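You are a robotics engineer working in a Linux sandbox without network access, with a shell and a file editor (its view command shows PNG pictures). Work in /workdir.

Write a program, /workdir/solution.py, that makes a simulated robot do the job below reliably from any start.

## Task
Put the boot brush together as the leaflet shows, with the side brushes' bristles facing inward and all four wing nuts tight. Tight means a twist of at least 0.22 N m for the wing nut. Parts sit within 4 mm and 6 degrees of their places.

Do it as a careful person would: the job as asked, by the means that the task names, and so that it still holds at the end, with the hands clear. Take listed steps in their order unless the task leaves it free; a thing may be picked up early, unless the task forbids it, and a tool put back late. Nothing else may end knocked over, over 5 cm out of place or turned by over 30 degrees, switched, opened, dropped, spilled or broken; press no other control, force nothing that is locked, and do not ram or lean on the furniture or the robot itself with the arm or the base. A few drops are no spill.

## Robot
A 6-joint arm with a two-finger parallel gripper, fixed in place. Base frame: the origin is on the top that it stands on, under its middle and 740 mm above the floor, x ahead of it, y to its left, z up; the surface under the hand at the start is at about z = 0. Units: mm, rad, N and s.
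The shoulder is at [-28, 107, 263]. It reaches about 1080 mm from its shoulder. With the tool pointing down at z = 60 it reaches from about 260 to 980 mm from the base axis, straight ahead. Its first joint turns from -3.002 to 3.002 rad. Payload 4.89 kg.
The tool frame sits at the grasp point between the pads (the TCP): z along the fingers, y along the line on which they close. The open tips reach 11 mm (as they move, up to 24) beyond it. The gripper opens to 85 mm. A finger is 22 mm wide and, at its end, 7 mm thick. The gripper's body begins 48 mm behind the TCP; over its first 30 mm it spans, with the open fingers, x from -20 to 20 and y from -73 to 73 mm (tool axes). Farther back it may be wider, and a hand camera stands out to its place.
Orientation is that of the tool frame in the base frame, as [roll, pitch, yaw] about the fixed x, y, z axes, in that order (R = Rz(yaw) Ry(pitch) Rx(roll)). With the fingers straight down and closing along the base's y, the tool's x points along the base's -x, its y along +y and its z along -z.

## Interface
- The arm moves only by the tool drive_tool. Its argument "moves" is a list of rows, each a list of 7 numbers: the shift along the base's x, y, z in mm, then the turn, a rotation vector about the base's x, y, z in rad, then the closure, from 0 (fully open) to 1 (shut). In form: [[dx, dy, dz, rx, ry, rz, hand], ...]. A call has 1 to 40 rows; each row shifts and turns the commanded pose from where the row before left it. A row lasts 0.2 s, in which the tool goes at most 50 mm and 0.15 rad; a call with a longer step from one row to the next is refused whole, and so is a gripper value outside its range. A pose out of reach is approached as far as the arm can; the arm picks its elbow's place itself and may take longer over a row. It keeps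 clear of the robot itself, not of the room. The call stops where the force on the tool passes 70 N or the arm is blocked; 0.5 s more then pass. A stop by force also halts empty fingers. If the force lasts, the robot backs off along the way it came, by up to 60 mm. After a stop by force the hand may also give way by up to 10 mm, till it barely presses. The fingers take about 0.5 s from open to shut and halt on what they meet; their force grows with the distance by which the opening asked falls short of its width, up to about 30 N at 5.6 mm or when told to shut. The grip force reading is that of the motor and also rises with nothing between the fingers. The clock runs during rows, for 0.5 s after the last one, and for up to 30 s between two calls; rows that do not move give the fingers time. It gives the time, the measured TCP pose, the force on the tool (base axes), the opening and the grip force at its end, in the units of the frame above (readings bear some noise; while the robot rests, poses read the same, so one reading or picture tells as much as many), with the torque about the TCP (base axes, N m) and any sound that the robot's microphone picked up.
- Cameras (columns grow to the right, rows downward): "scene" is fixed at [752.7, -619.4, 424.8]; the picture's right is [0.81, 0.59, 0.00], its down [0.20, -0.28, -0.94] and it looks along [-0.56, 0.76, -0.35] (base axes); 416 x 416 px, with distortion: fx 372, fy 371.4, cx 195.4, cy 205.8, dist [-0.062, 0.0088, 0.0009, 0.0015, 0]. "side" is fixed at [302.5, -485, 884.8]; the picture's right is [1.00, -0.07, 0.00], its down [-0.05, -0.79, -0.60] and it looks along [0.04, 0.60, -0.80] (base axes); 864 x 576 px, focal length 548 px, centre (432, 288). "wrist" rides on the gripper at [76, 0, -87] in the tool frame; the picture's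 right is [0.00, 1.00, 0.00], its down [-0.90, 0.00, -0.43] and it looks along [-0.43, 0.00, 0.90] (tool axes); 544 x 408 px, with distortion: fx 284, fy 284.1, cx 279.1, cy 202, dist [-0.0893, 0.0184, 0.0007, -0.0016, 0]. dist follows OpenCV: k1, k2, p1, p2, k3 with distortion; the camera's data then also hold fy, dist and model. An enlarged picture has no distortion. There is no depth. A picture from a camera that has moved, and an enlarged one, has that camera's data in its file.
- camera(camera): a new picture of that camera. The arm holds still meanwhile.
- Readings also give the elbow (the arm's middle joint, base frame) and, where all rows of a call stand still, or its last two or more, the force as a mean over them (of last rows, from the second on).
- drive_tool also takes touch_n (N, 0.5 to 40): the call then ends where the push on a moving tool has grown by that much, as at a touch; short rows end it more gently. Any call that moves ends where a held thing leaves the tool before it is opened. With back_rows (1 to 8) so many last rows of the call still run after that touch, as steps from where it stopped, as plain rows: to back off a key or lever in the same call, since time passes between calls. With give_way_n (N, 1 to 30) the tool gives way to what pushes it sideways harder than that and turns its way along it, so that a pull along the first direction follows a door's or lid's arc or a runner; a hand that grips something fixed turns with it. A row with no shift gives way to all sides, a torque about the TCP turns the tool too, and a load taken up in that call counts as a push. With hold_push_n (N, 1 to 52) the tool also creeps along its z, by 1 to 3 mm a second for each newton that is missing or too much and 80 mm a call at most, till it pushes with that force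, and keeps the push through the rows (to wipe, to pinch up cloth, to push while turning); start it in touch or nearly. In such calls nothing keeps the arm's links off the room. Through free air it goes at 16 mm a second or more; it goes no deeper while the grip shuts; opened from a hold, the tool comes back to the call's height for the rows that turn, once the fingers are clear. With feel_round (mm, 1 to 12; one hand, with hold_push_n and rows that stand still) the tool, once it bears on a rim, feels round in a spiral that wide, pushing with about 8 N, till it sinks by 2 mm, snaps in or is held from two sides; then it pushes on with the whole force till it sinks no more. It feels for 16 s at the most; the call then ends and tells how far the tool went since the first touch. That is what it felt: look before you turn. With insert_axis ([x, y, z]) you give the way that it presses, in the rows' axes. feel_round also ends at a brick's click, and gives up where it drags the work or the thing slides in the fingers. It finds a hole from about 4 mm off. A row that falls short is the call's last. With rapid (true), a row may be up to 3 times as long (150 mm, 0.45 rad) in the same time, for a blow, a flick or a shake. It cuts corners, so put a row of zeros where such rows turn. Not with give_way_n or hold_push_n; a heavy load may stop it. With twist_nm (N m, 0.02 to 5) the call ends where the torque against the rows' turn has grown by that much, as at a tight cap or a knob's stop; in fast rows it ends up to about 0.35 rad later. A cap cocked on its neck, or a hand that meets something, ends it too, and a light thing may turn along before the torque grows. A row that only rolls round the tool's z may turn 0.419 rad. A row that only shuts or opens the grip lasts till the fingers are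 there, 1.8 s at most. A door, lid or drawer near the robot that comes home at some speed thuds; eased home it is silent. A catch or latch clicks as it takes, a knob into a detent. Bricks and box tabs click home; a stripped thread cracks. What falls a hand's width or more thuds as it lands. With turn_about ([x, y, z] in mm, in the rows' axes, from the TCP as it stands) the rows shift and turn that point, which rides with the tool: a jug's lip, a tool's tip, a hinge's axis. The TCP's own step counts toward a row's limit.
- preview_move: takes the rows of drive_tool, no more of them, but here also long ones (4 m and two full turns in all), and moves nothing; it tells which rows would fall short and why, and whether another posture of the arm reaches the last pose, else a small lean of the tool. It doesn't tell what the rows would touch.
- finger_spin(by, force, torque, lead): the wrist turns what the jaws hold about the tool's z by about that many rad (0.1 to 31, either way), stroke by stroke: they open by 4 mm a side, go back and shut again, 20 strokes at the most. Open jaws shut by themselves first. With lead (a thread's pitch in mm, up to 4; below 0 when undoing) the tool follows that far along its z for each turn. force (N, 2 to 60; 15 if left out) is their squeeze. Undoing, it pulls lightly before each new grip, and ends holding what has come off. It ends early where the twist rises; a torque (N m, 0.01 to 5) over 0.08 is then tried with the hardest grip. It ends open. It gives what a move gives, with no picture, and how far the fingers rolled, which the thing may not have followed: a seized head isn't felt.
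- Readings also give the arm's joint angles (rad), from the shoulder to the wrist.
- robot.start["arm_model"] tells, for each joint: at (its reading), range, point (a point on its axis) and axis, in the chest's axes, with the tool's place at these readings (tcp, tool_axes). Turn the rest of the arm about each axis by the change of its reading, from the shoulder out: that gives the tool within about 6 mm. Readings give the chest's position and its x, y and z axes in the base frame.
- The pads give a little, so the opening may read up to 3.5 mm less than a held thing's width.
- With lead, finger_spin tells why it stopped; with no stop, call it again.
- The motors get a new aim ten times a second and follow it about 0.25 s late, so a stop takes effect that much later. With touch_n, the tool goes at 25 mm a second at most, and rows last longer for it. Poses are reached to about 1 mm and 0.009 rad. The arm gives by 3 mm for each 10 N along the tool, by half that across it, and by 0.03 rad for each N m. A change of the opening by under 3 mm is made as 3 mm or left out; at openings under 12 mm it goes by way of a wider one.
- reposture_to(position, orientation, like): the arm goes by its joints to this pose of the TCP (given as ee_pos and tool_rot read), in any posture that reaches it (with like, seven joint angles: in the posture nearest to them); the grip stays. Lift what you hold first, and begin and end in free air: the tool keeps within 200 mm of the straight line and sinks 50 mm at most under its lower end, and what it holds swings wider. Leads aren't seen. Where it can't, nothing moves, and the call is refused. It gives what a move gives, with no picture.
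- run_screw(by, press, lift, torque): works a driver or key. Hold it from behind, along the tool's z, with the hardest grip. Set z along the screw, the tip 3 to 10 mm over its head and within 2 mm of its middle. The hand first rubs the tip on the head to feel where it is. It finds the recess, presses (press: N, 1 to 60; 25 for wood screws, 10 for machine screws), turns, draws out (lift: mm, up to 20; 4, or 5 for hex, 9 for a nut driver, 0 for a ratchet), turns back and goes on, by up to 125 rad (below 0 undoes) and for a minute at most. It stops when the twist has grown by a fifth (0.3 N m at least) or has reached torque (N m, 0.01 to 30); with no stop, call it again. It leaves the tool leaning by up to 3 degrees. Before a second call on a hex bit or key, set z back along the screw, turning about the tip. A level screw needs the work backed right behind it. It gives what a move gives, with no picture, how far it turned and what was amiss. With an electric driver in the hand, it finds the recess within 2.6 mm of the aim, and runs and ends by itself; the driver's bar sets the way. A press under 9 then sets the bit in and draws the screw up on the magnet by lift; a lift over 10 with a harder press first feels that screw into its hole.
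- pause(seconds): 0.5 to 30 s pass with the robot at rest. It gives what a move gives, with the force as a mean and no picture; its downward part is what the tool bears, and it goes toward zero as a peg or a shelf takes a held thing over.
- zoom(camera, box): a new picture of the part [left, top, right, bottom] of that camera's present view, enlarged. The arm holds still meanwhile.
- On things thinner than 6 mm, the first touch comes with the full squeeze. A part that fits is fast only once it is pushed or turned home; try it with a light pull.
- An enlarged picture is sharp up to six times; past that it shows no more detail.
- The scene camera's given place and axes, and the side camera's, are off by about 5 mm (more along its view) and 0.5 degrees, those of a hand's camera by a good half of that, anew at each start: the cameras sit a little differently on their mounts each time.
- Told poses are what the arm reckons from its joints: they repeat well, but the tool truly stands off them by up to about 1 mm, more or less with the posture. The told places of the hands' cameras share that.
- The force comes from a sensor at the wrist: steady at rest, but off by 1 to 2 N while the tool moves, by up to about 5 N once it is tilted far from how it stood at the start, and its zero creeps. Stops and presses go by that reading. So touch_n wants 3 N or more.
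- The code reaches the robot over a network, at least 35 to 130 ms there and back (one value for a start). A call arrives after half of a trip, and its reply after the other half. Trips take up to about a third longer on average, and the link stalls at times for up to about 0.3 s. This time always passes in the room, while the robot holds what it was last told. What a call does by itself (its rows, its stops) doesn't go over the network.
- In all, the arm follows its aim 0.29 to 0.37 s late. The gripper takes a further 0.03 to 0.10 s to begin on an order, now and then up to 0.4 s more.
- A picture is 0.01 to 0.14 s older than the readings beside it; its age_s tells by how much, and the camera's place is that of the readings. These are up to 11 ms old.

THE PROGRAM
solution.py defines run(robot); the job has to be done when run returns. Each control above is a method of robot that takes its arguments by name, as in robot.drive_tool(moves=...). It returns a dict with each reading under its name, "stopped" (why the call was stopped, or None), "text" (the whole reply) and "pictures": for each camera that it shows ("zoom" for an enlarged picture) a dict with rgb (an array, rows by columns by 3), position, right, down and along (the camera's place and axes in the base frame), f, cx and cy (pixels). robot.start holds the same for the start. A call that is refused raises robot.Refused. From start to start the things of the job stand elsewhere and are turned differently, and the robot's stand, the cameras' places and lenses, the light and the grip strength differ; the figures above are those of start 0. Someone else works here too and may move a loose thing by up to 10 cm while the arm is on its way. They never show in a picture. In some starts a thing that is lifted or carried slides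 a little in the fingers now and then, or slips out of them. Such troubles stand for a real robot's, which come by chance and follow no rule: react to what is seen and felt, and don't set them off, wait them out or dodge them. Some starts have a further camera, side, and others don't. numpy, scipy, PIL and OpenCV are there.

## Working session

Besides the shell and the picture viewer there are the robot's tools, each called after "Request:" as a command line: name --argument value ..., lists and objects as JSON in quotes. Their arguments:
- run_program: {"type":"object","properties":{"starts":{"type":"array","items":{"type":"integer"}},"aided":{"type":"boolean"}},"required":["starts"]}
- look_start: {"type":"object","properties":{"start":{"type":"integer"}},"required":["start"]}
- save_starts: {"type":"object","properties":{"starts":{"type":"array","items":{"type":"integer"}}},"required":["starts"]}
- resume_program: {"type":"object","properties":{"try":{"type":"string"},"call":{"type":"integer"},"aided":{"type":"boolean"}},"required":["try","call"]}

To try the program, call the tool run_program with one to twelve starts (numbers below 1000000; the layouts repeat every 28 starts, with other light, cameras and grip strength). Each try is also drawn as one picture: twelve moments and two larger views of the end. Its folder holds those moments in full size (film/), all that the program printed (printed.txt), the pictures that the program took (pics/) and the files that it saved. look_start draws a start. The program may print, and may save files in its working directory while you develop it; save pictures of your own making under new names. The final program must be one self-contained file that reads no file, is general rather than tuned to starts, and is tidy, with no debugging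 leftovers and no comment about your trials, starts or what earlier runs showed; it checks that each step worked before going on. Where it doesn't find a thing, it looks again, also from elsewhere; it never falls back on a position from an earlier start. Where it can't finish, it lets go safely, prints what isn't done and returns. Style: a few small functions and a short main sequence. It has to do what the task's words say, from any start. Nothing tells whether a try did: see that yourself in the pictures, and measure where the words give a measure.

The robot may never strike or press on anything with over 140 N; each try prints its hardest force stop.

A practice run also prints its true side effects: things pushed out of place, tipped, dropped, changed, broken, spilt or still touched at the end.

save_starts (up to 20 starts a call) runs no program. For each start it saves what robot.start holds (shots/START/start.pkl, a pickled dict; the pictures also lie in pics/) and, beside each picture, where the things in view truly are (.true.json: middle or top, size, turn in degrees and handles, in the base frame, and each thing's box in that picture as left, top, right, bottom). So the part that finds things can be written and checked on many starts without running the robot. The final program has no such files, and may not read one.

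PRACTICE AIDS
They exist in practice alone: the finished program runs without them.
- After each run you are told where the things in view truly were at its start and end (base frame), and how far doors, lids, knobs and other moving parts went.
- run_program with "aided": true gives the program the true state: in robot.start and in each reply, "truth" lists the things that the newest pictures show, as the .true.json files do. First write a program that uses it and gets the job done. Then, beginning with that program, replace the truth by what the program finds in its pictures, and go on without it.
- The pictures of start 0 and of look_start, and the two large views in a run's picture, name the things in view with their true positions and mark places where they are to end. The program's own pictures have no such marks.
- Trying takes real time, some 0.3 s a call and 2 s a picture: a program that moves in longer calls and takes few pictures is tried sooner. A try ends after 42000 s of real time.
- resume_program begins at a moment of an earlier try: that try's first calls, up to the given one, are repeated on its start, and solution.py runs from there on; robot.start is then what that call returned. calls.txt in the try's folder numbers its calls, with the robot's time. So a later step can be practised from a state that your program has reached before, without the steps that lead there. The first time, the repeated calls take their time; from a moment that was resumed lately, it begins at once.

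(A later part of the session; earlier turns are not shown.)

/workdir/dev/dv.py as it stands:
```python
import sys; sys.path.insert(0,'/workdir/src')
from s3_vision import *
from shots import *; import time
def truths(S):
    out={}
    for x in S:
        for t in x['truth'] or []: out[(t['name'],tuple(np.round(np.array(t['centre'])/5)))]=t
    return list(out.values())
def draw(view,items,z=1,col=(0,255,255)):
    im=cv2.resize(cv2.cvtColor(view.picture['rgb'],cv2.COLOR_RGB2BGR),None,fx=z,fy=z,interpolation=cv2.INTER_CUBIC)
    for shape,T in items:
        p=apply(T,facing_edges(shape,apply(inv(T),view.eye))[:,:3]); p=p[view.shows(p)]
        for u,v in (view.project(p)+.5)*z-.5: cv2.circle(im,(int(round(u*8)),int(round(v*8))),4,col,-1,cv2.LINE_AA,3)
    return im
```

```bash
cd /workdir; cat src/s7_nuts.py src/s8_main.py dev/hook.py dev/build.py dev/lg.sh dev/sv.py dev/mkstate.py
```

```text
from s6_handling import *
# ---------------------------------------------------------------- wing nuts

NUT_SEAT = 109.0
LEAD = 1.25 / (2 * pi)
TIGHT = 0.45
WING_GRASP = frame(z=7 + fingertip(41)) @ DOWN


def lying_frame(nut):
    """A level frame on a lying nut's axis, between the wing tips, with x toward the nut's top."""
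    return frame(*apply(nut.pose, [0, 0, 16]), np.arctan2(nut.pose[1, 2], nut.pose[0, 2]))


def level_wings(bench, nut):
    """Presses both wings of a lying nut with the fingertips, so that it rolls till they are level."""
    arm = bench.arm
    for posture, turn in product((arm.posture, -arm.posture), (0, pi)):
        tool = lying_frame(nut) @ frame(-14, 0, fingertip(24) + 1.8, turn) @ DOWN
        if in_reach(tool, posture) and bench.room(tool, 24, posture, bench.obstacles(nut)) > 0:
            bench.adopt(posture)
            arm.grip(24)
            bench.travel(raised(tool, 40))
            arm.settle(raised(tool, 12), within=0.8)
            arm.follow(straight(arm.aim, raised(tool, -2), 1.0), touch_n=3.5)
            arm.follow(straight(arm.aim, raised(arm.aim, 6), 1.0))
            return arm.move(raised(tool, 40))


def stand_up(bench, nut):
    """Takes a lying nut by its wing tips with a leaning hand, leans over and sets it on its hub."""
    if abs(nut.pose[2, 1]) > 0.13:
        level_wings(bench, nut)
        inspect(bench, nut)
    grasps = []
    for lean, turn in ((0.55, pi), (0.75, 0), (0.35, pi), (0.9, 0), (0.15, pi)):
        corner = lying_frame(nut) @ frame(2 * (1 / np.tan(max(lean, 0.35)) - np.tan(lean)), 0, -6.8, pitch=lean)
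        grasps.append(inv(nut.pose) @ corner @ frame(-11, 0, fingertip(41), turn) @ DOWN)
    plan = choose_plan(bench, nut, free_places(bench, nut, (0.25, -0.25)), grasps)
    if not plan:
        raise Setback("the lying wing nut cannot be taken")
    pick_up(bench, nut, plan[0])
    set_down(bench, plan[1])
    nut.pose = frame(*plan[1][:3, 3], heading_of(plan[1]))
    inspect(bench, nut)


def start_thread(bench, seat):
    """Sets the held nut on its stud and gives it three quarters of a turn; returns its height above the seat."""
    arm = bench.arm

    def tool(height, x=0.0, y=0.0, turn=0.0):
        return bench.plate.pose @ seat @ frame(x, y, height, -turn) @ bench.grasp

    entry = STUD_TOP - NUT_SEAT
    arm.move(tool(entry + 18))
    for x, y in [(0, 0), (0, 0), *circle(1.2, sides=6)]:
        arm.settle(tool(entry + 3, x, y), 0, 0.35)
        arm.feel(raised(arm.aim, -9), 6)
        height = arm.pose[2, 3] - tool(0)[2, 3]
        if height < entry - 1:
            break
    else:
        raise Setback("the wing nut does not find its stud")
    arm.run([tool(height - 0.7 - LEAD * turn, turn=turn) for turn in np.linspace(0, 1.5 * pi, 35)], twist_nm=0.2)
    if not arm.feel(raised(arm.aim, 5), 5):
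        raise Setback("the thread has not caught")
    return height - LEAD * 1.5 * pi


def tighten(bench, seat, height):
    """Runs the nut down in half turns with the pads on its hub, where their edges bear on the wings."""
    arm = bench.arm
    start = bench.plate.pose @ seat @ WING_GRASP
    arm.grip(52)
    arm.roll(-1.5 * pi)
    for _ in range(16):
        arm.settle(raised(start, height), 0, 0.6)
        if arm.grip(0) > 21:
            raise Setback("the fingers missed the wing nut's hub")
        sink = min(height, LEAD * pi)
        if not arm.roll(pi, sink, 0.4 if height > 2 else 0.25, twist_nm=0.18):
            break
        height -= sink
        arm.grip(52)
        arm.roll(-pi)
    twists = []
    while len(twists) < 24 and (len(twists) < 2 or min(twists[-2:]) < TIGHT):
        arm.roll(0.07, stride=0.04)
        twists.append(arm.twist)
    arm.roll(-0.1)
    arm.grip(52)
    arm.move(raised(arm.aim, 30))
    if min(twists[-2:]) < TIGHT:
        raise Setback("the wing nut does not come tight")


def fit_nut(bench, shape, seats):
    for nut in by_distance(bench, shape, seats[0]):
        inspect(bench, nut)
        if tilt(nut.pose) > pi / 4:
            stand_up(bench, nut)
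        targets = [bench.plate.pose @ seat for seat in seats]
        if plan := choose_plan(bench, nut, targets, [WING_GRASP, frame(yaw=pi) @ WING_GRASP], -2.0):
            break
    else:
        raise Setback("no wing nut can be taken")
    seat = inv(bench.plate.pose) @ plan[1]
    pick_up(bench, nut, plan[0])
    line_up(bench, seat)
    height = start_thread(bench, seat)
    bench.held = None
    tighten(bench, seat @ plan[0] @ inv(WING_GRASP), height)
    seat = frame(*seat[:3, 3], heading_of(inv(bench.plate.pose) @ bench.arm.pose) + pi / 2 + 0.42)
    confirm(bench, nut, seat, bench.look(apply(bench.plate.pose @ seat, [0, 0, 10]), 3))
from s7_nuts import *
# ---------------------------------------------------------------- the job

def seats_at(x, y, z, yaw=0.0, ways=2):
    return [frame(x, y, z, yaw + 2 * pi * k / ways) for k in range(ways)]


STEPS = [*((fit_bar, SOLE, seats_at(0, y, PLATE_TOP)) for y in (15, 63, -33)),
         *((fit_bar, RAIL, seats_at(x, 15, 22, pi / 2)) for x in (-105, 105)),
         *((fit_bar, SIDE, seats_at(x, 15, 52, np.sign(x) * pi / 2, 1)) for x in (-105, 105)),
         *((fit_bar, TOP, seats_at(x, 15, 97, pi / 2)) for x in (-105, 105)),
         *((fit_nut, NUT, seats_at(x, y, NUT_SEAT, ways=12)) for x, y in STUDS),
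         (fit_bar, SCRAPER, seats_at(0, -72.5, PLATE_TOP))]


def free_hand(bench):
    """Puts back what the hand still holds and takes it up out of the way."""
    arm = bench.arm
    if bench.held and abs(arm.gap - width_of(bench.held.shape)) < 3:
        arm.feel(raised(arm.aim, max(0, 185 - arm.aim[2, 3])), 25)
        set_down(bench, bench.origin)
    bench.held = None
    arm.grip(min(85, arm.gap + 5))
    arm.feel(way_in(arm.aim, max(0, 170 - arm.aim[2, 3])), 20)


def run(robot):
    bench = Bench(robot)
    views = find_plate(bench)
    calibrate(bench, views)
    find_leaflet(bench, views + survey(bench))
    for step, shape, seats in STEPS:
        for attempt in range(4):
            try:
                step(bench, shape, seats)
                break
            except Setback as trouble:
                print(f"{shape.name}: {trouble}")
                free_hand(bench)
                survey(bench)
        else:
            return print("not done")
    free_hand(bench)
    print("done")
import pickle, time as _time, traceback as _tb, sys as _sys
LOG=open('log.txt','w'); SHOTS=[]; TRUTH={}; STATE={}
np.set_printoptions(suppress=True,precision=2,linewidth=200)
def log(*a): print('%6.1f'%STATE.get('clock',0),*a,file=LOG,flush=True)
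def caller(n=3):
    return '/'.join(f.name for f in _tb.extract_stack()[::-1] if f.name not in('caller','call','_fit','follow','run','_run','<module>','move','<listcomp>','<genexpr>','_init','_si','feel'))[:60].split('/main')[0]
class Spy:
    def __init__(s,r): s.r=r; s.start=r.start; s.Refused=r.Refused; s.n=0
    def __getattr__(s,name):
        def call(**kw):
            s.n+=1; out=getattr(s.r,name)(**kw); STATE['clock']=out.get('clock',STATE.get('clock',0)); STATE['last']=out
            for t in out.get('truth') or []: TRUTH[(t['name'],tuple(np.round(np.array(t['centre'])/8)))]=t
            if name=='preview_move':
                if 'every row' not in out['text']: log('#%d preview'%s.n,out['text'][:150].replace('\n',' '))
            elif name not in('camera','zoom'):
                STATE['q']=out['joint angles']
                if STATE.get('quiet'): pass
                elif len(kw)>1 or 'tighten' in caller()[:12] and len(kw['moves'])==2 or out['stopped'] or 'out of reach' in out['text'] or STATE.get('verbose'):
                    log('#%d'%s.n,name,{k:v for k,v in kw.items() if k not in('moves','like','position','orientation')},'->',(out['stopped'] or '')[:48],out['ee_pos'],'F',out['wrist_force'],'M',out['wrist_torque'],'gap',out['finger_gap'],out.get('sound') or '',caller())
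            return out
        return call
_vinit=View.__init__
def _init(self,picture,tool,gap,mount):
    _vinit(self,picture,tool,gap,mount); self.id=len(SHOTS)
    p=dict(picture); p['rgb']=cv2.imencode('.jpg',p['rgb'][...,::-1],[1,96])[1]
    SHOTS.append(dict(tag=caller(),pic=p,pose=tool,gap=gap,mount=mount,clock=STATE.get('clock'),truth=STATE['last'].get('truth'),fits=[]))
View.__init__=_init
_fit0=fit
def _fit(views,shape,guess,spread,reach=4.0,others=(),mount=None):
    r=_fit0(views,shape,guess,spread,reach,others,mount); c=caller()
    if c.split('/')[0] not in('survey','find_plate','find_leaflet','detect'):
        log('fit',shape.name,[v.id for v in views],'q %.2f'%r.quality,'d',step_between(np.eye(4),inv(guess)@r.pose)*[1,1,1,57.3,57.3,57.3],c.split('/')[:2])
        for v in views: SHOTS[v.id]['fits'].append((shape.name,r.pose,guess))
    return r
fit=_fit
_sinit=Setback.__init__
def _si(self,*a): log('SETBACK',*a,caller()); _sinit(self,*a)
Setback.__init__=_si
_survey=survey
def survey(b,*a):
    r=_survey(b,*a); P=b.plate.pose
    log('SURVEY',' '.join('%s(%d,%d,%d|%d|%d)'%(p.shape.name[:4],*(inv(P)@p.pose)[:3,3].round(),np.degrees(heading_of(inv(P)@p.pose)),np.degrees(tilt(p.pose))) for p in b.loose))
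    return r
_confirm=confirm
def confirm(b,part,*a):
    r=_confirm(b,part,*a); log('FITTED',part.shape.name,'call',b.arm.robot.n,'real %.0f'%(_time.time()-STATE['t0']))
    pickle.dump(dict(plate=b.plate.pose,mount=b.mount,leaflet=b.leaflet.pose,loose=[(p.shape.name,p.pose) for p in b.loose],fitted=[(p.shape.name,p.pose) for p in b.fitted]),open('state%d.pkl'%len(b.fitted),'wb'))
    return r
_run=globals().get('run')
def run(robot):
    t0=STATE['t0']=_time.time()
    try: (globals().get('experiment') or _run)(Spy(robot))
    except BaseException: _tb.print_exc(); log(_tb.format_exc()); raise
    finally:
        pickle.dump(SHOTS,open('shots.pkl','wb')); print('real %.0f s, cpu %.0f s, sim %.0f s, %d pictures'%(_time.time()-t0,_time.process_time(),STATE.get('clock',0),len(SHOTS)))
import sys,glob,re
parts=[re.sub(r'^from s\d_\w+ import \*\n','',open(f).read()) for f in sorted(glob.glob('/workdir/src/s?_*.py'))]
src='\n\n'.join(parts)
for extra in sys.argv[1:]: src+='\n\n'+open('/workdir/dev/'+extra+'.py').read()
open('/workdir/solution.py','w').write(src)
print(len(src.splitlines()),'lines')
#!/bin/bash
sed 's/stopped in row/row/; s/: the force on the tool changed//; s/drive_tool//; s/, /,/g; s/  */ /g; s/\/experiment.*//; s/\/_run_code.*//; s/touch_n/t/; s/'"'"'//g' $1/log.txt | cut -c1-${2:-170}
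from dv import *
import glob
def shots(run):
    S=pickle.load(open(glob.glob(f'/workdir/runs/{run}*')[0]+'/shots.pkl','rb'))
    for x in S: x['pic']['rgb']=cv2.imdecode(x['pic']['rgb'],1)[...,::-1].copy()
    return S
K={k.name:k for k in (*KINDS,PLATE,LEAFLET)}
def view(x): return View(x['pic'],x['pose'],x['gap'],x['mount'])
if __name__=='__main__':
    S=shots(sys.argv[1]); ids=[int(i) for i in sys.argv[2:]] or range(len(S))
    mont([draw(view(S[i]),[(K[n],p) for n,p,g in S[i]['fits']]) for i in ids],'/workdir/dev/m.png',3 if len(ids)<10 else 4,w=544 if len(ids)<10 else 440,labels=['%d %s'%(i,S[i]['tag'][5:28]) for i in ids])
import pickle,sys,base64
d=open(sys.argv[1],'rb').read()
open('/workdir/dev/state.py','w').write('''import base64
def restore(robot):
    d=pickle.loads(base64.b64decode(%r)); b=Bench(robot); b.mount=d['mount']; b.lens=b.look(); K={k.name:k for k in KINDS}
    b.plate=Part(PLATE,d['plate']); b.leaflet=Part(LEAFLET,d['leaflet']); b.arm.opening=b.arm.gap
    b.loose=[Part(K[n],p) for n,p in d['loose']]; b.fitted=[Part(K[n],p) for n,p in d['fitted']]
    return b
'''%base64.b64encode(d))
```

```bash
cd /workdir; dev/lg.sh runs/014_start19 200 | awk '/FITTED top/{c++} c>=2' | head -150
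```

```text
 511.5 FITTED top bar call 352 real 861
 517.9 fit wing nut [60,61] q 0.74 d [ 0.19 0.79 1.09 4.15 -0.88 0.16] [inspect,fit_nut]
 526.0 fit wing nut [62] q 0.72 d [ 0.46 -0.6 0.07 -1.38 0.08 1.18] [pick_up,fit_nut]
 532.4 #367 {t: 5} -> [129.9,298.5,38.0] F [0.9,-1.2,0.9] M [0.15,0.13,0.02] gap 56.8 pick_up/fit_nut
 541.0 fit wing nut [63] q 0.73 d [ 0.18 -0.71 0.1 -0.13 -0.18 0.44] [measure_hold,line_up]
 541.0 fit plate [63] q 0.75 d [ 0.02 -0.55 -0.04 0. -0. -0.02] [measure_plate,line_up]
 551.0 #384 {t: 6} -> row 3 [231.7,280.7,154.0] F [1.3,-0.2,0.9] M [0.08,0.13,0.0] gap 41.7 start_thread/fit_nut
 558.8 #385 {twist_nm: 0.2} -> [231.6,280.6,152.9] F [6.3,1.1,0.4] M [0.09,-0.1,0.05] gap 41.7 start_thread/fit_nut
 559.9 #386 {t: 5} -> row 2 [231.6,280.6,152.9] F [4.0,0.6,0.3] M [0.04,0.05,0.04] gap 41.7 start_thread/fit_nut
 571.1 #393 {twist_nm: 0.18} -> [232.2,280.4,152.2] F [3.1,0.8,0.5] M [0.03,0.05,0.03] gap 16.8 roll/tighten/fit_nut
 582.8 #401 {twist_nm: 0.18} -> [232.1,280.6,151.1] F [5.9,0.4,0.6] M [0.22,0.02,0.03] gap 16.8 roll/tighten/fit_nut
 592.5 #407 {twist_nm: 0.18} -> [232.1,280.5,150.6] F [4.4,4.3,-0.1] M [0.17,-0.1,0.04] gap 16.8 roll/tighten/fit_nut
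 605.0 #415 {twist_nm: 0.18} -> [231.4,280.7,150.5] F [3.9,0.2,0.2] M [0.11,0.09,0.04] gap 16.8 roll/tighten/fit_nut
 615.2 #422 {twist_nm: 0.18} -> [231.8,280.5,149.6] F [3.6,0.7,0.4] M [0.04,0.15,0.05] gap 16.8 roll/tighten/fit_nut
 625.5 #429 {twist_nm: 0.18} -> [231.3,280.4,148.8] F [-0.4,4.1,3.8] M [0.07,0.12,0.04] gap 16.8 roll/tighten/fit_nut
 636.3 #435 {twist_nm: 0.18} -> [232.0,280.3,147.9] F [6.2,0.9,-0.1] M [0.11,-0.05,0.01] gap 16.8 roll/tighten/fit_nut
 648.0 #442 {twist_nm: 0.18} -> [231.5,280.3,147.3] F [2.4,4.1,0.3] M [0.24,0.15,0.04] gap 16.8 roll/tighten/fit_nut
 659.8 #449 {twist_nm: 0.18} -> [231.2,280.6,147.6] F [1.4,-0.6,1.7] M [0.2,0.12,0.04] gap 16.8 roll/tighten/fit_nut
 669.5 #456 {twist_nm: 0.18} -> row 5: the torque grew by the amount [231.1,280.8,147.2] F [0.3,-0.9,0.8] M [0.11,0.02,-0.1] gap 16.8 roll/tighten/fit_nut
 670.7 #457 {} -> [231.1,280.8,147.2] F [0.9,-0.7,0.6] M [0.11,0.13,-0.02] gap 16.3 roll/tighten/fit_nut
 671.9 #458 {} -> [231.2,280.8,147.2] F [0.9,-0.5,0.2] M [0.07,0.13,-0.02] gap 16.0 roll/tighten/fit_nut
 673.0 #459 {} -> [231.2,280.8,147.2] F [0.9,-1.0,0.2] M [0.15,0.13,0.14] gap 15.6 roll/tighten/fit_nut
 674.2 #460 {} -> [231.2,280.8,147.2] F [1.1,-1.0,0.6] M [0.16,0.14,0.14] gap 15.6 roll/tighten/fit_nut
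 675.4 #461 {} -> [231.2,280.9,147.2] F [1.1,-0.8,0.4] M [0.09,0.12,0.16] gap 15.6 roll/tighten/fit_nut
 676.6 #462 {} -> [231.2,280.9,147.2] F [1.1,-0.6,0.6] M [0.1,0.1,0.22] gap 15.6 roll/tighten/fit_nut
 677.8 #463 {} -> [231.3,281.0,147.2] F [0.9,-0.6,0.7] M [0.11,0.1,0.23] gap 16.0 roll/tighten/fit_nut
 679.0 #464 {} -> [231.3,281.1,147.2] F [0.9,-0.4,0.8] M [0.05,0.06,0.3] gap 16.0 roll/tighten/fit_nut
 680.2 #465 {} -> [231.4,281.1,147.2] F [1.3,-0.9,0.7] M [0.16,0.15,0.33] gap 16.0 roll/tighten/fit_nut
 681.4 #466 {} -> [231.4,281.0,147.1] F [0.8,-1.2,1.0] M [0.1,0.06,0.42] gap 16.0 roll/tighten/fit_nut
 682.5 #467 {} -> [231.4,280.9,147.1] F [0.6,-1.5,0.4] M [-0.03,0.0,0.44] gap 16.0 roll/tighten/fit_nut
 683.7 #468 {} -> [231.4,280.8,147.1] F [0.6,-1.0,0.5] M [0.03,0.04,0.52] gap 16.3 roll/tighten/fit_nut
 684.9 #469 {} -> [231.4,280.7,147.1] F [1.2,-1.5,0.4] M [0.23,0.21,0.52] gap 16.3 roll/tighten/fit_nut
 688.4 fit wing nut [64] q 0.78 d [-0.38 -0.47 -0.38 0.11 0.32 -0.02] [confirm,confirm]
 688.4 FITTED wing nut call 473 real 1262
 695.8 fit wing nut [65,66] q 0.75 d [-0.03 -1.96 0.02 -8.07 0.32 0.28] [inspect,fit_nut]
 704.3 fit wing nut [67] q 0.53 d [ 0.79 -0.16 0.08 1.08 -0.11 -1.89] [pick_up,fit_nut]
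 709.5 #487 {t: 5} -> [93.8,339.8,38.3] F [0.7,-0.4,0.4] M [0.03,0.11,0.01] gap 56.8 pick_up/fit_nut
 720.5 fit wing nut [68] q 0.57 d [-0.18 0.34 0.05 0.18 -0.97 -0.6 ] [measure_hold,line_up]
 720.5 fit plate [68] q 0.83 d [-0.32 0.23 0.01 -0. -0. 0.01] [measure_plate,line_up]
 727.4 #503 {t: 6} -> row 3 [299.4,348.2,154.5] F [0.8,-0.5,0.6] M [0.07,0.11,0.01] gap 41.1 start_thread/fit_nut
 733.7 #509 {t: 6} -> row 3 [299.6,347.5,154.5] F [1.3,-0.9,1.3] M [0.11,0.17,0.01] gap 41.1 start_thread/fit_nut
 739.1 #514 {t: 6} -> row 3 [300.7,348.0,154.6] F [0.7,-0.6,1.0] M [0.06,0.1,0.01] gap 41.1 start_thread/fit_nut
 741.4 #516 {t: 6} -> row 3 [300.5,348.3,154.7] F [0.7,-0.3,1.3] M [0.04,0.09,0.01] gap 41.1 start_thread/fit_nut
 743.8 #518 {t: 6} -> row 3 [299.8,349.4,154.6] F [0.9,-0.5,0.7] M [0.04,0.1,0.01] gap 41.1 start_thread/fit_nut
 752.1 #526 {t: 6} -> row 3 [298.3,348.4,154.5] F [0.7,-0.2,1.4] M [0.02,0.08,0.01] gap 41.1 start_thread/fit_nut
 755.5 #529 {t: 6} -> row 3 [298.8,347.3,154.6] F [0.9,-0.4,1.3] M [0.05,0.12,0.01] gap 41.1 start_thread/fit_nut
 757.9 #531 {t: 6} -> row 3 [299.6,346.5,154.4] F [0.6,-0.5,0.7] M [0.06,0.08,0.0] gap 41.1 start_thread/fit_nut
 757.9 SETBACK the wing nut does not find its stud start_thread/fit_nut
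 760.3 #532 {t: 25} -> [300.2,346.9,184.9] F [0.7,-0.2,-0.3] M [0.0,0.09,0.0] gap 41.1 free_hand
 765.9 #535 {t: 4} -> row 11 [94.2,339.4,36.5] F [0.9,0.5,1.5] M [-0.03,0.14,0.01] gap 41.1 set_down/free_hand
 769.8 #537 {t: 15} -> [96.3,341.0,61.3] F [0.6,-0.3,0.1] M [0.04,0.08,-0.01] gap 44.9 let_go/set_down/free_hand
 776.4 #540 {t: 20} -> [107.5,352.2,169.7] F [0.4,-0.2,0.0] M [0.03,0.06,0.01] gap 50.0 free_hand
 783.1 #547 preview would fall short: row 6,7 (row 6: the arm would meet the robots body; short by 25.0 mm and 0.017 rad; no clear posture reaches the last pose from he
 783.1 #548 preview would fall short: row 6,7 (row 6: the arm would meet the robots body; short by 25.0 mm and 0.017 rad; no clear posture reaches the last pose from he
 783.1 #549 preview would fall short: row 6,7 (row 6: the arm would meet the robots body; short by 25.0 mm and 0.017 rad; no clear posture reaches the last pose from he
 783.1 #550 preview would fall short: row 6,7 (row 6: the arm would meet the robots body; short by 25.0 mm and 0.017 rad; no clear posture reaches the last pose from he
 783.1 #551 preview would fall short: row 6,7 (row 6: the arm would meet the robots body; short by 25.0 mm and 0.017 rad; no clear posture reaches the last pose from he
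 783.1 #552 preview would fall short: row 6,7 (row 6: the arm would meet the robots body; short by 25.0 mm and 0.017 rad; no clear posture reaches the last pose from he
 783.1 #553 preview would fall short: row 6,7,8,9,10,11,12 (row 6: the arm would meet the robots body; short by 16.0 mm and 0.017 rad; no clear posture reaches the
 783.1 #554 preview would fall short: row 6,7,8,9,10,11,12 (row 6: the arm would meet the robots body; short by 16.0 mm and 0.017 rad; no clear posture reaches the
 783.1 #555 preview would fall short: row 6,7,8,9,10,11,12 (row 6: the arm would meet the robots body; short by 16.0 mm and 0.017 rad; no clear posture reaches the
 783.1 #556 preview would fall short: row 6,7,8,9,10,11,12 (row 6: the arm would meet the robots body; short by 16.0 mm and 0.017 rad; no clear posture reaches the
 783.1 #557 preview would fall short: row 6,7,8,9,10,11,12 (row 6: the arm would meet the robots body; short by 16.0 mm and 0.017 rad; no clear posture reaches the
 783.1 #558 preview would fall short: row 6,7,8,9,10,11,12 (row 6: the arm would meet the robots body; short by 16.0 mm and 0.017 rad; no clear posture reaches the
 783.1 #559 preview would fall short: row 7,8,9 (row 7: the arm would meet the robots body; short by 32.0 mm and 0.052 rad; no clear posture reaches the last pose from
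 783.1 #560 preview would fall short: row 7,8,9 (row 7: the arm would meet the robots body; short by 32.0 mm and 0.052 rad; no clear posture reaches the last pose from
 783.1 #561 preview would fall short: row 7,8,9 (row 7: the arm would meet the robots body; short by 32.0 mm and 0.052 rad; no clear posture reaches the last pose from
 783.1 #562 preview would fall short: row 7,8,9 (row 7: the arm would meet the robots body; short by 32.0 mm and 0.052 rad; no clear posture reaches the last pose from
 783.1 #563 preview would fall short: row 7,8,9 (row 7: the arm would meet the robots body; short by 32.0 mm and 0.052 rad; no clear posture reaches the last pose from
 783.1 #564 preview would fall short: row 6,7,8,9,10,11,12,13,14 (row 6: the arm would meet the robots body; short by 17.0 mm and 0.017 rad; no clear posture rea
 783.1 #565 preview would fall short: row 6,7,8,9,10,11,12,13,14 (row 6: the arm would meet the robots body; short by 17.0 mm and 0.017 rad; no clear posture rea
 783.1 #566 preview would fall short: row 6,7,8,9,10,11,12,13,14 (row 6: the arm would meet the robots body; short by 17.0 mm and 0.017 rad; no clear posture rea
 783.1 #567 preview would fall short: row 6,7,8,9,10,11,12,13,14 (row 6: the arm would meet the robots body; short by 17.0 mm and 0.017 rad; no clear posture rea
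 783.1 #568 preview would fall short: row 6,7,8,9,10,11,12,13,14 (row 6: the arm would meet the robots body; short by 17.0 mm and 0.017 rad; no clear posture rea
 798.3 #571 reposture_to {} -> [398.6,-31.4,250.0] F [0.6,-0.1,0.2] M [0.0,0.1,0.01] gap 50.0 flip/adopt/view_from_above/survey/survey
 820.0 SURVEY mud (275,-326,-10|170|0) wing(-301,-90,-1|0|2) wing(-244,-90,-1|0|0) wing(-356,-90,-1|0|4)
 839.7 fit wing nut [78,79] q 0.74 d [-0.13 -1.52 0.68 -7.75 -0.69 -0.02] [inspect,fit_nut]
 847.9 fit wing nut [80] q 0.55 d [ 0.01 0.05 -0.28 1.13 0.06 -1.82] [pick_up,fit_nut]
 853.3 #606 {t: 5} -> [92.7,339.1,37.1] F [0.5,-0.2,0.9] M [0.02,0.08,0.01] gap 56.8 pick_up/fit_nut
 867.3 fit wing nut [81] q 0.56 d [ 0.54 0.38 -0.05 0.19 -0.13 -0.63] [measure_hold,line_up]
 867.3 fit plate [81] q 0.83 d [ 0.35 0.16 0. -0. -0. -0.02] [measure_plate,line_up]
 877.2 #623 {t: 6} -> row 3 [300.4,348.7,156.0] F [1.3,0.1,0.5] M [0.02,0.09,-0.01] gap 41.7 start_thread/fit_nut
 881.5 #627 {t: 6} -> row 3 [299.7,348.5,155.3] F [0.8,-0.6,1.6] M [0.07,0.07,-0.01] gap 41.7 start_thread/fit_nut
 884.8 #630 {t: 6} -> row 3 [299.0,349.3,155.8] F [0.6,-0.4,1.0] M [0.1,0.06,-0.01] gap 41.7 start_thread/fit_nut
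 893.1 #638 {t: 6} -> row 3 [299.2,347.9,155.3] F [0.3,-0.7,0.4] M [0.09,0.01,-0.01] gap 41.7 start_thread/fit_nut
 898.5 #643 {t: 6} -> row 3 [300.4,347.6,156.3] F [0.6,0.0,1.1] M [0.0,0.03,-0.01] gap 41.7 start_thread/fit_nut
 906.7 #651 {t: 6} -> row 3 [301.1,347.9,157.3] F [-0.1,-0.5,0.4] M [0.05,0.06,-0.01] gap 41.7 start_thread/fit_nut
 915.1 #659 {t: 6} -> row 3 [300.0,348.2,157.5] F [-1.0,-4.2,0.1] M [-0.09,0.12,0.0] gap 41.7 start_thread/fit_nut
 923.5 #667 {t: 6} -> row 3 [299.9,348.9,157.7] F [0.8,-1.8,0.3] M [-0.02,0.12,0.0] gap 41.7 start_thread/fit_nut
 923.5 SETBACK the wing nut does not find its stud start_thread/fit_nut
 925.7 #668 {t: 25} -> [299.8,349.0,185.5] F [0.4,-0.4,0.6] M [0.03,0.07,-0.02] gap 41.7 free_hand
 936.2 #671 {t: 4} -> row 11 [93.4,341.3,42.5] F [0.2,-0.3,2.0] M [0.03,0.02,0.02] gap 41.7 set_down/free_hand
 940.0 #673 {t: 15} -> [96.4,343.3,66.7] F [0.1,0.0,0.3] M [0.0,0.02,-0.02] gap 44.4 let_go/set_down/free_hand
 946.4 #676 {t: 20} -> [105.4,353.0,169.6] F [0.6,0.4,0.1] M [-0.06,0.09,0.01] gap 49.1 free_hand
 972.4 SURVEY mud (275,-326,-10|170|0) wing(-301,-89,-1|0|2) wing(-244,-91,-1|0|0) wing(-357,-89,-2|0|4)
 992.1 fit wing nut [91,92] q 0.71 d [-0.37 0.56 0.4 3.24 0.36 -0.16] [inspect,fit_nut]
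1002.5 #712 reposture_to {} -> [398.4,-31.5,250.3] F [1.1,-0.1,0.1] M [0.02,0.16,-0.01] gap 49.1 flip/adopt/choose_plan/fit_nut
1011.9 fit wing nut [93] q 0.68 d [ 0.43 -0.46 -0.05 -0.85 -0.03 0.83] [pick_up,fit_nut]
1016.3 #719 {t: 5} -> [92.0,336.9,38.6] F [0.3,-0.9,0.9] M [0.11,0.07,0.0] gap 56.4 pick_up/fit_nut
1023.9 fit wing nut [94] q 0.71 d [-0.12 -0.35 -0.14 -0.02 -0.05 0. ] [measure_hold,line_up]
1023.9 fit plate [94] q 0.43 d [-0.63 1.06 -0.01 0. -0. -0.14] [measure_plate,line_up]
1027.8 #729 {t: 6} -> row 3 [299.9,349.8,154.0] F [0.9,-0.2,1.3] M [0.01,0.12,0.01] gap 41.7 start_thread/fit_nut
1035.6 #730 {twist_nm: 0.2} -> [300.4,349.9,154.2] F [1.4,-0.6,3.5] M [0.05,0.07,-0.01] gap 41.7 start_thread/fit_nut
1036.8 #731 {t: 5} -> [299.2,349.7,158.8] F [0.6,-0.7,-0.1] M [0.1,0.08,-0.01] gap 41.7 start_thread/fit_nut
1036.8 SETBACK the thread has not caught start_thread/fit_nut
1039.0 #732 {t: 25} -> [299.5,349.8,186.1] F [1.0,-0.4,-0.2] M [0.05,0.14,-0.01] gap 41.7 free_hand
1050.1 #735 {t: 4} -> row 11 [91.7,337.8,37.7] F [1.0,-0.5,1.5] M [0.05,0.15,0.0] gap 41.7 set_down/free_hand
1053.5 #737 {t: 15} -> [90.8,337.8,63.0] F [0.6,-0.2,0.4] M [0.04,0.09,0.0] gap 45.2 let_go/set_down/free_hand
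1060.3 #740 {t: 20} -> [87.8,335.1,169.8] F [0.9,0.0,0.1] M [-0.02,0.13,0.01] gap 50.3 free_hand
1067.1 #747 preview would fall short: row 6,7 (row 6: the arm would meet the robots body; short by 22.0 mm and 0.017 rad; no clear posture reaches the last pose from he
1067.1 #748 preview would fall short: row 6,7 (row 6: the arm would meet the robots body; short by 22.0 mm and 0.017 rad; no clear posture reaches the last pose from he
1067.1 #749 preview would fall short: row 6,7 (row 6: the arm would meet the robots body; short by 22.0 mm and 0.017 rad; no clear posture reaches the last pose from he
1067.1 #750 preview would fall short: row 6,7 (row 6: the arm would meet the robots body; short by 22.0 mm and 0.017 rad; no clear posture reaches the last pose from he
1067.1 #751 preview would fall short: row 6,7 (row 6: the arm would meet the robots body; short by 22.0 mm and 0.017 rad; no clear posture reaches the last pose from he
1067.1 #752 preview would fall short: row 6,7 (row 6: the arm would meet the robots body; short by 22.0 mm and 0.017 rad; no clear posture reaches the last pose from he
1067.1 #753 preview would fall short: row 6,7,8,9,10,11,12 (row 6: the arm would meet the robots body; short by 14.0 mm and 0.017 rad; no clear posture reaches the
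1067.1 #754 preview would fall short: row 6,7,8,9,10,11,12 (row 6: the arm would meet the robots body; short by 14.0 mm and 0.017 rad; no clear posture reaches the
1067.1 #755 preview would fall short: row 6,7,8,9,10,11,12 (row 6: the arm would meet the robots body; short by 14.0 mm and 0.017 rad; no clear posture reaches the
1067.1 #756 preview would fall short: row 6,7,8,9,10,11,12 (row 6: the arm would meet the robots body; short by 14.0 mm and 0.017 rad; no clear posture reaches the
1067.1 #757 preview would fall short: row 6,7,8,9,10,11,12 (row 6: the arm would meet the robots body; short by 14.0 mm and 0.017 rad; no clear posture reaches the
1067.1 #758 preview would fall short: row 6,7,8,9,10,11,12 (row 6: the arm would meet the robots body; short by 14.0 mm and 0.017 rad; no clear posture reaches the
1067.1 #759 preview would fall short: row 7,8,9 (row 7: the arm would meet the robots body; short by 31.0 mm and 0.052 rad; no clear posture reaches the last pose from
1067.1 #760 preview would fall short: row 7,8,9 (row 7: the arm would meet the robots body; short by 31.0 mm and 0.052 rad; no clear posture reaches the last pose from
1067.1 #761 preview would fall short: row 7,8,9 (row 7: the arm would meet the robots body; short by 31.0 mm and 0.052 rad; no clear posture reaches the last pose from
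1067.1 #762 preview would fall short: row 7,8,9 (row 7: the arm would meet the robots body; short by 31.0 mm and 0.052 rad; no clear posture reaches the last pose from
1067.1 #763 preview would fall short: row 7,8,9 (row 7: the arm would meet the robots body; short by 31.0 mm and 0.052 rad; no clear posture reaches the last pose from
1067.1 #764 preview would fall short: row 6,7,8,9,10,11,12,13,14 (row 6: the arm would meet the robots body; short by 15.0 mm and 0.017 rad; no clear posture rea
1067.1 #765 preview would fall short: row 6,7,8,9,10,11,12,13,14 (row 6: the arm would meet the robots body; short by 15.0 mm and 0.017 rad; no clear posture rea
1067.1 #766 preview would fall short: row 6,7,8,9,10,11,12,13,14 (row 6: the arm would meet the robots body; short by 15.0 mm and 0.017 rad; no clear posture rea
1067.1 #767 preview would fall short: row 6,7,8,9,10,11,12,13,14 (row 6: the arm would meet the robots body; short by 15.0 mm and 0.017 rad; no clear posture rea
1067.1 #768 preview would fall short: row 6,7,8,9,10,11,12,13,14 (row 6: the arm would meet the robots body; short by 15.0 mm and 0.017 rad; no clear posture rea
1082.6 #771 reposture_to {} -> [399.0,-31.5,250.4] F [0.6,-0.4,0.3] M [0.05,0.1,0.0] gap 50.3 flip/adopt/view_from_above/survey/survey
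1104.2 SURVEY mud (276,-326,-10|170|0) wing(-244,-92,-1|0|0) wing(-300,-91,-1|0|2) wing(-356,-91,-1|0|4)
1124.1 fit wing nut [104,105] q 0.74 d [-0.29 -0.05 -1.1 0.28 0.47 0.21] [inspect,fit_nut]
1134.6 #801 reposture_to {} -> [398.6,-30.9,250.1] F [0.9,-0.3,0.2] M [0.01,0.13,-0.01] gap 50.3 flip/adopt/choose_plan/fit_nut
1143.8 fit wing nut [106] q 0.73 d [ 0.87 0.11 0.23 0.11 0.16 -0.07] [pick_up,fit_nut]
1148.2 #808 {t: 5} -> [92.7,338.0,37.8] F [0.7,-0.3,0.6] M [0.01,0.1,0.0] gap 57.1 pick_up/fit_nut
1155.8 fit wing nut [107] q 0.75 d [-0.1 0.17 -0.09 -0.05 0.4 0.24] [measure_hold,line_up]
1155.8 fit plate [107] q 0.43 d [-0.29 0.17 -0. -0. -0. -0.07] [measure_plate,line_up]
1160.6 #819 {t: 6} -> row 3 [299.5,349.7,153.5] F [0.8,-0.6,1.5] M [0.1,0.11,0.0] gap 41.7 start_thread/fit_nut
1168.4 #820 {twist_nm: 0.2} -> [300.3,350.5,153.8] F [1.1,-0.6,3.9] M [0.0,0.06,0.0] gap 41.7 start_thread/fit_nut
1169.7 #821 {t: 5} -> [300.4,349.9,157.9] F [0.8,-0.4,0.1] M [0.05,0.12,-0.01] gap 41.7 start_thread/fit_nut
1169.7 SETBACK the thread has not caught start_thread/fit_nut
1172.1 #822 {t: 25} -> [300.1,349.8,185.8] F [0.4,-0.3,-0.1] M [0.02,0.05,-0.02] gap 41.7 free_hand
1183.2 #825 {t: 4} -> row 11 [92.5,338.1,36.7] F [0.6,-1.2,0.9] M [0.15,0.09,0.0] gap 41.7 set_down/free_hand
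1186.8 #827 {t: 15} -> [92.1,337.8,62.0] F [0.6,-0.7,-0.1] M [0.11,0.07,0.0] gap 45.2 let_go/set_down/free_hand
1193.6 #830 {t: 20} -> [91.9,338.0,170.7] F [0.3,-0.6,0.3] M [0.06,0.04,-0.01] gap 50.3 free_hand
1200.3 #837 preview would fall short: row 6,7 (row 6: the arm would meet the robots body; short by 22.0 mm and 0.017 rad; no clear posture reaches the last pose from he
1200.3 #838 preview would fall short: row 6,7 (row 6: the arm would meet the robots body; short by 22.0 mm and 0.017 rad; no clear posture reaches the last pose from he
1200.3 #839 preview would fall short: row 6,7 (row 6: the arm would meet the robots body; short by 22.0 mm and 0.017 rad; no clear posture reaches the last pose from he
```

View /workdir/start0/pics/000_side.png

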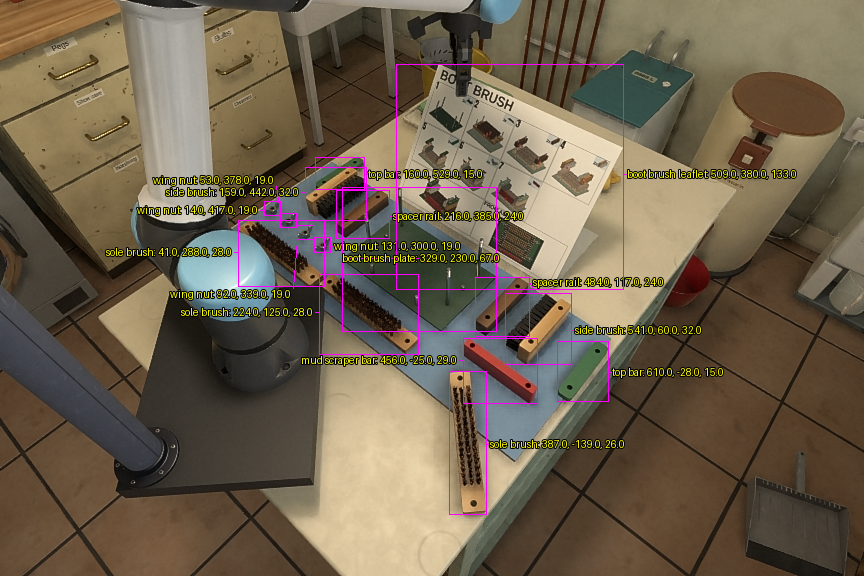

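```bash
cd /workdir; for s in 2 11; do echo == $s; dev/lg.sh runs/014_start$s 150 | grep -v "preview\|roll/tighten\|let_go\|free_hand$" | awk '/FITTED top/{c++} c>=2' | head -52; done
```

```text
== 2
 569.6 FITTED top bar call 402 real 964
 575.6 fit wing nut [73,74] q 0.71 d [ 0.27 0.24 -0.58 1.04 -0.91 0.26] [inspect,fit_nut]
 583.6 fit wing nut [75] q 0.74 d [ 0.22 -0.2 0.36 0.11 0.38 -0.24] [pick_up,fit_nut]
 588.6 #416 {t: 5} -> [96.4,336.2,36.7] F [-0.8,-0.6,1.0] M [0.13,-0.12,0.03] gap 56.8 pick_up/fit_nut
 596.5 fit wing nut [76] q 0.73 d [-0.12 0.31 0.36 0.1 0.38 -0.22] [measure_hold,line_up]
 596.5 fit plate [76] q 0.80 d [ 0.06 -0.39 0.02 0. 0. 0.01] [measure_plate,line_up]
 601.8 #429 {t: 6} -> row 3 [195.6,316.1,152.7] F [-0.8,-1.1,1.1] M [0.2,-0.16,0.03] gap 41.6 start_thread/fit_nut
 609.5 #430 {twist_nm: 0.2} -> [195.8,316.1,152.0] F [-0.3,-0.6,1.2] M [0.09,-0.06,0.05] gap 41.6 start_thread/fit_nut
 610.5 #431 {t: 5} -> row 2 [195.8,316.1,152.0] F [-0.6,-0.5,0.9] M [0.09,-0.1,0.02] gap 41.6 start_thread/fit_nut
 712.0 fit wing nut [77] q 0.74 d [-0.13 -0.66 0.1 0.1 0.04 -0.24] [confirm,confirm]
 712.0 FITTED wing nut call 500 real 1289
 719.1 fit wing nut [78,79] q 0.65 d [-0.71 -0.97 0.4 -4.42 1.94 0.99] [inspect,fit_nut]
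 727.1 fit wing nut [80] q 0.52 d [-0.31 0.22 -0.38 1. -0.34 -1.82] [pick_up,fit_nut]
 732.1 #514 {t: 5} -> [56.1,375.7,36.9] F [-0.2,-0.4,1.6] M [0.15,-0.06,0.02] gap 56.8 pick_up/fit_nut
 739.6 fit wing nut [81] q 0.58 d [-0.37 0.51 0.2 0.13 -1.25 -0.62] [measure_hold,line_up]
 739.6 fit plate [81] q 0.82 d [-0.47 0.13 0.06 -0. 0. -0.03] [measure_plate,line_up]
 746.5 #528 {t: 6} -> row 3 [264.7,383.9,155.9] F [-0.2,-0.9,0.9] M [0.18,-0.05,0.02] gap 41.2 start_thread/fit_nut
 751.2 #533 {t: 6} -> row 3 [265.0,383.9,155.8] F [-0.3,-1.1,1.2] M [0.2,-0.05,0.02] gap 41.2 start_thread/fit_nut
 756.0 #538 {t: 6} -> row 3 [266.3,383.8,155.7] F [-0.1,-0.6,1.0] M [0.15,-0.05,0.04] gap 41.2 start_thread/fit_nut
 758.1 #540 {t: 6} -> row 3 [265.7,384.7,155.5] F [0.0,-0.8,0.6] M [0.17,-0.04,0.01] gap 41.2 start_thread/fit_nut
 761.1 #543 {t: 6} -> row 3 [264.4,385.2,155.6] F [-0.3,-1.6,1.2] M [0.3,-0.07,0.01] gap 41.2 start_thread/fit_nut
 766.8 #549 {t: 6} -> row 3 [263.2,383.7,155.6] F [-0.2,-1.4,1.1] M [0.19,-0.01,0.01] gap 41.6 start_thread/fit_nut
 772.3 #555 {t: 6} -> row 3 [263.6,383.1,156.3] F [-0.4,-0.9,1.2] M [0.24,-0.11,0.02] gap 41.2 start_thread/fit_nut
 779.8 #563 {t: 6} -> row 3 [265.7,382.4,156.4] F [-0.4,-1.0,1.4] M [0.18,-0.07,0.02] gap 41.2 start_thread/fit_nut
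 779.8 SETBACK the wing nut does not find its stud start_thread/fit_nut
 824.6 SURVEY mud (271,-89,0|0|0) wing(-318,-96,8|-148|90) wing(-244,-92,0|0|2) wing(-355,-90,0|177|5)
 845.0 fit wing nut [91,92] q 0.67 d [-0.27 -1.03 -0.13 -5.18 1.23 0.57] [inspect,fit_nut]
 852.9 fit wing nut [93] q 0.53 d [-0.05 0.25 -0.27 0.99 -0.01 -1.59] [pick_up,fit_nut]
 857.9 #613 {t: 5} -> [58.6,376.9,38.7] F [-0.9,-0.8,1.2] M [0.18,-0.17,0.04] gap 57.3 pick_up/fit_nut
 865.4 fit wing nut [94] q 0.57 d [-0.17 0.16 -0.26 0.17 -0.77 -0.71] [measure_hold,line_up]
 865.4 fit plate [94] q 0.82 d [ 0.32 -0.24 0.04 -0. -0. 0.04] [measure_plate,line_up]
 874.1 #629 {t: 6} -> row 3 [263.4,383.2,155.2] F [0.4,-1.8,2.1] M [0.2,-0.04,0.0] gap 41.6 start_thread/fit_nut
 881.6 #637 {t: 6} -> row 3 [263.1,383.8,154.4] F [-0.2,1.0,-4.0] M [-0.15,-0.01,0.05] gap 41.6 start_thread/fit_nut
 884.7 #640 {t: 6} -> row 3 [264.1,383.4,155.3] F [-0.8,-0.9,1.3] M [0.2,-0.13,0.03] gap 41.6 start_thread/fit_nut
 887.6 #643 {t: 6} -> row 3 [263.9,384.0,156.7] F [-0.2,-1.3,1.2] M [0.16,-0.05,0.02] gap 41.6 start_thread/fit_nut
 891.4 #647 {t: 6} -> row 3 [263.2,384.7,157.4] F [-0.5,-1.3,1.5] M [0.17,-0.09,0.04] gap 41.6 start_thread/fit_nut
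 896.1 #652 {t: 6} -> row 3 [262.5,384.7,157.0] F [0.1,-1.4,0.6] M [0.19,-0.06,0.01] gap 41.6 start_thread/fit_nut
 902.6 #659 {t: 6} -> row 3 [262.5,383.3,157.0] F [1.8,0.7,1.7] M [0.35,-0.07,0.01] gap 41.6 start_thread/fit_nut
 910.1 #667 {t: 6} -> row 3 [263.3,383.4,157.6] F [-1.1,0.4,0.2] M [0.2,-0.04,0.0] gap 41.6 start_thread/fit_nut
 910.1 SETBACK the wing nut does not find its stud start_thread/fit_nut
 954.7 SURVEY mud (270,-89,0|0|0) wing(-319,-96,9|-148|90) wing(-245,-92,0|-1|3) wing(-356,-90,0|-1|3)
 975.3 fit wing nut [104,105] q 0.65 d [-0.28 -0.94 0.24 -4.75 1.77 0.87] [inspect,fit_nut]
 983.2 fit wing nut [106] q 0.53 d [-0.12 0.4 -0.33 1.01 -0.3 -1.95] [pick_up,fit_nut]
 988.2 #717 {t: 5} -> [58.4,376.9,38.3] F [-0.1,-0.6,1.2] M [0.15,-0.05,-0.01] gap 56.4 pick_up/fit_nut
 996.5 fit wing nut [107] q 0.55 d [-0.68 0.53 0.05 0.13 -0.94 -0.44] [measure_hold,line_up]
 996.5 fit plate [107] q 0.81 d [-0.19 -0.53 0.02 -0. -0. 0.21] [measure_plate,line_up]
1001.7 #730 {t: 6} -> row 3 [263.2,382.8,155.6] F [0.4,-0.6,1.7] M [0.16,0.0,0.01] gap 41.6 start_thread/fit_nut
1009.1 #738 {t: 6} -> row 3 [262.8,382.5,155.8] F [0.0,-0.4,1.0] M [0.13,-0.02,0.05] gap 41.6 start_thread/fit_nut
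1011.4 #740 {t: 6} -> row 3 [265.1,382.8,155.6] F [-0.3,-0.6,1.8] M [0.11,-0.11,0.02] gap 41.6 start_thread/fit_nut
1013.4 #742 {t: 6} -> row 3 [264.5,384.0,155.6] F [-0.9,-0.5,1.3] M [0.12,-0.15,0.01] gap 41.6 start_thread/fit_nut
1015.5 #744 {t: 6} -> row 3 [262.8,383.3,155.3] F [-2.0,-3.3,0.5] M [0.06,-0.07,0.01] gap 41.6 start_thread/fit_nut
1023.0 #752 {t: 6} -> row 3 [262.5,383.7,157.1] F [0.0,-0.8,1.4] M [0.15,-0.01,0.01] gap 41.6 start_thread/fit_nut
== 11
 475.2 FITTED top bar call 338 real 797
 481.1 fit wing nut [60,61] q 0.79 d [ 0.06 -0.24 0.76 0.57 -2.14 0.16] [inspect,fit_nut]
 488.9 fit wing nut [62] q 0.74 d [-0.16 -0.1 -0.12 0.31 0.59 -0.1 ] [pick_up,fit_nut]
 494.0 #352 {t: 5} -> [131.1,302.0,36.6] F [-0.4,-0.1,0.5] M [0.02,-0.05,-0.03] gap 56.9 pick_up/fit_nut
 501.3 fit wing nut [63] q 0.75 d [-1.12 -0.06 -0.4 0.02 0.25 -0.12] [measure_hold,line_up]
 501.3 fit plate [63] q 0.72 d [-0.09 -0.46 -0.01 0. -0. 0.02] [measure_plate,line_up]
 506.7 #364 {t: 6} -> row 3 [231.7,281.1,154.4] F [0.1,-0.2,1.2] M [0.08,0.01,-0.03] gap 41.7 start_thread/fit_nut
 510.8 #368 {t: 6} -> row 3 [231.9,280.5,154.3] F [-0.1,0.1,1.0] M [0.0,-0.04,-0.02] gap 41.7 start_thread/fit_nut
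 515.9 #373 {t: 6} -> row 3 [233.1,280.3,154.9] F [0.0,0.1,1.2] M [0.02,-0.03,-0.02] gap 41.7 start_thread/fit_nut
 522.8 #380 {t: 6} -> row 3 [233.0,281.2,155.7] F [-0.3,0.0,0.2] M [0.01,-0.06,-0.02] gap 41.7 start_thread/fit_nut
 526.7 #384 {t: 6} -> row 3 [232.3,281.6,156.5] F [0.2,-1.3,-0.2] M [0.03,0.0,-0.03] gap 41.7 start_thread/fit_nut
 529.9 #387 {t: 6} -> row 3 [231.7,281.0,155.9] F [-0.2,-0.1,0.3] M [0.02,-0.06,-0.02] gap 41.7 start_thread/fit_nut
 535.0 #392 {t: 6} -> row 3 [231.5,280.3,156.8] F [-0.4,0.0,1.0] M [0.1,-0.02,-0.03] gap 41.7 start_thread/fit_nut
 542.8 #400 {t: 6} -> row 3 [232.7,280.0,155.4] F [-0.6,0.2,0.2] M [0.11,-0.04,-0.02] gap 41.7 start_thread/fit_nut
 542.8 SETBACK the wing nut does not find its stud start_thread/fit_nut
 579.5 #440 reposture_to {} -> [398.7,-32.2,250.1] F [0.0,0.1,0.1] M [-0.02,-0.01,-0.03] gap 49.5 flip/adopt/view_from_above/survey/survey
 600.0 SURVEY mud (271,-90,-1|0|0) wing(-335,-58,8|176|93) wing(-191,-89,-2|0|1) wing(-245,-90,-1|0|1) wing(-327,-211,-1|118|89)
 619.0 fit wing nut [73,74] q 0.77 d [ 0.12 -0.08 0.78 0.31 -1.33 -0.09] [inspect,fit_nut]
 628.3 #470 reposture_to {} -> [398.6,-31.5,250.1] F [0.1,-0.2,0.6] M [0.04,0.01,-0.03] gap 49.5 flip/adopt/choose_plan/fit_nut
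 637.2 fit wing nut [75] q 0.75 d [ 0.34 -0.16 0.04 0.13 0.19 0.06] [pick_up,fit_nut]
 641.4 #477 {t: 5} -> [131.5,300.7,38.5] F [-0.1,-0.4,0.7] M [0.06,0.0,-0.02] gap 56.6 pick_up/fit_nut
 648.8 fit wing nut [76] q 0.73 d [ 0.01 -0.21 0.06 0. 0.17 0.03] [measure_hold,line_up]
 648.8 fit plate [76] q 0.70 d [ 0.06 -0.46 -0.02 0. -0. 0.03] [measure_plate,line_up]
 653.3 #488 {t: 6} -> row 3 [231.8,280.6,153.2] F [0.7,0.6,1.6] M [-0.02,0.03,-0.02] gap 41.7 start_thread/fit_nut
 655.2 #489 {twist_nm: 0.2} -> row 5: the torque grew by the amount [231.7,280.4,153.1] F [0.1,-0.5,1.1] M [0.09,0.03,-0.06] gap 41.7 start_thread/fit
 655.2 SETBACK a move ended early (row 5: the torque grew by the amount asked; the commanded pose is now the measured one) start_thread/fit_nut
 690.9 #529 reposture_to {} -> [398.3,-31.9,249.9] F [0.3,-0.2,0.6] M [0.05,0.06,-0.03] gap 49.5 flip/adopt/view_from_above/survey/survey
 710.9 SURVEY mud (271,-89,0|0|0) wing(-335,-57,8|176|93) wing(-245,-89,-1|0|1)
 731.1 fit wing nut [86,87] q 0.78 d [-0.02 -0.19 0.24 -0.28 -1.22 -0.15] [inspect,fit_nut]
 741.4 #559 reposture_to {} -> [398.3,-31.9,250.5] F [0.5,0.0,0.5] M [0.02,0.09,-0.01] gap 49.5 flip/adopt/choose_plan/fit_nut
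 750.9 fit wing nut [88] q 0.75 d [ 0.14 0.13 0.07 0.47 0.51 -0.31] [pick_up,fit_nut]
 755.1 #566 {t: 5} -> [94.2,340.2,38.5] F [0.6,-0.4,1.0] M [0.07,0.1,-0.01] gap 56.6 pick_up/fit_nut
 761.9 #572 {} -> row 6: the held thing left the tool; [208.8,250.7,167.4] F [0.3,0.0,0.1] M [0.0,0.06,-0.03] gap 0.0 line_up/fit_nut
 761.9 SETBACK a move ended early (row 6: the held thing left the tool; the commanded pose is now the measured one) line_up/fit_nut
 784.7 #605 reposture_to {} -> [398.3,-31.9,249.9] F [-0.1,-0.3,0.3] M [0.05,0.0,-0.03] gap 5.9 flip/adopt/view_from_above/survey/survey
 804.7 SURVEY mud (271,-89,-1|0|0) wing(-335,-57,8|178|92) wing(-187,-56,5|-111|85) wing(-328,-202,6|-86|85)
 823.6 fit wing nut [98,99] q 0.28 d [-1.14 1.23 0.83 4.13 -0.47 1.46] [inspect,fit_nut]
 823.6 SETBACK the wing nut is no longer where it was inspect/fit_nut
 849.9 SURVEY mud (271,-89,-1|0|0) wing(-335,-57,8|-175|91) wing(-188,-55,10|6|97)
```

```bash
cd /workdir/dev; python3 sv.py 014_start19 60 61 62 63 65 66 67 68 94
```

```text
(no output)
```

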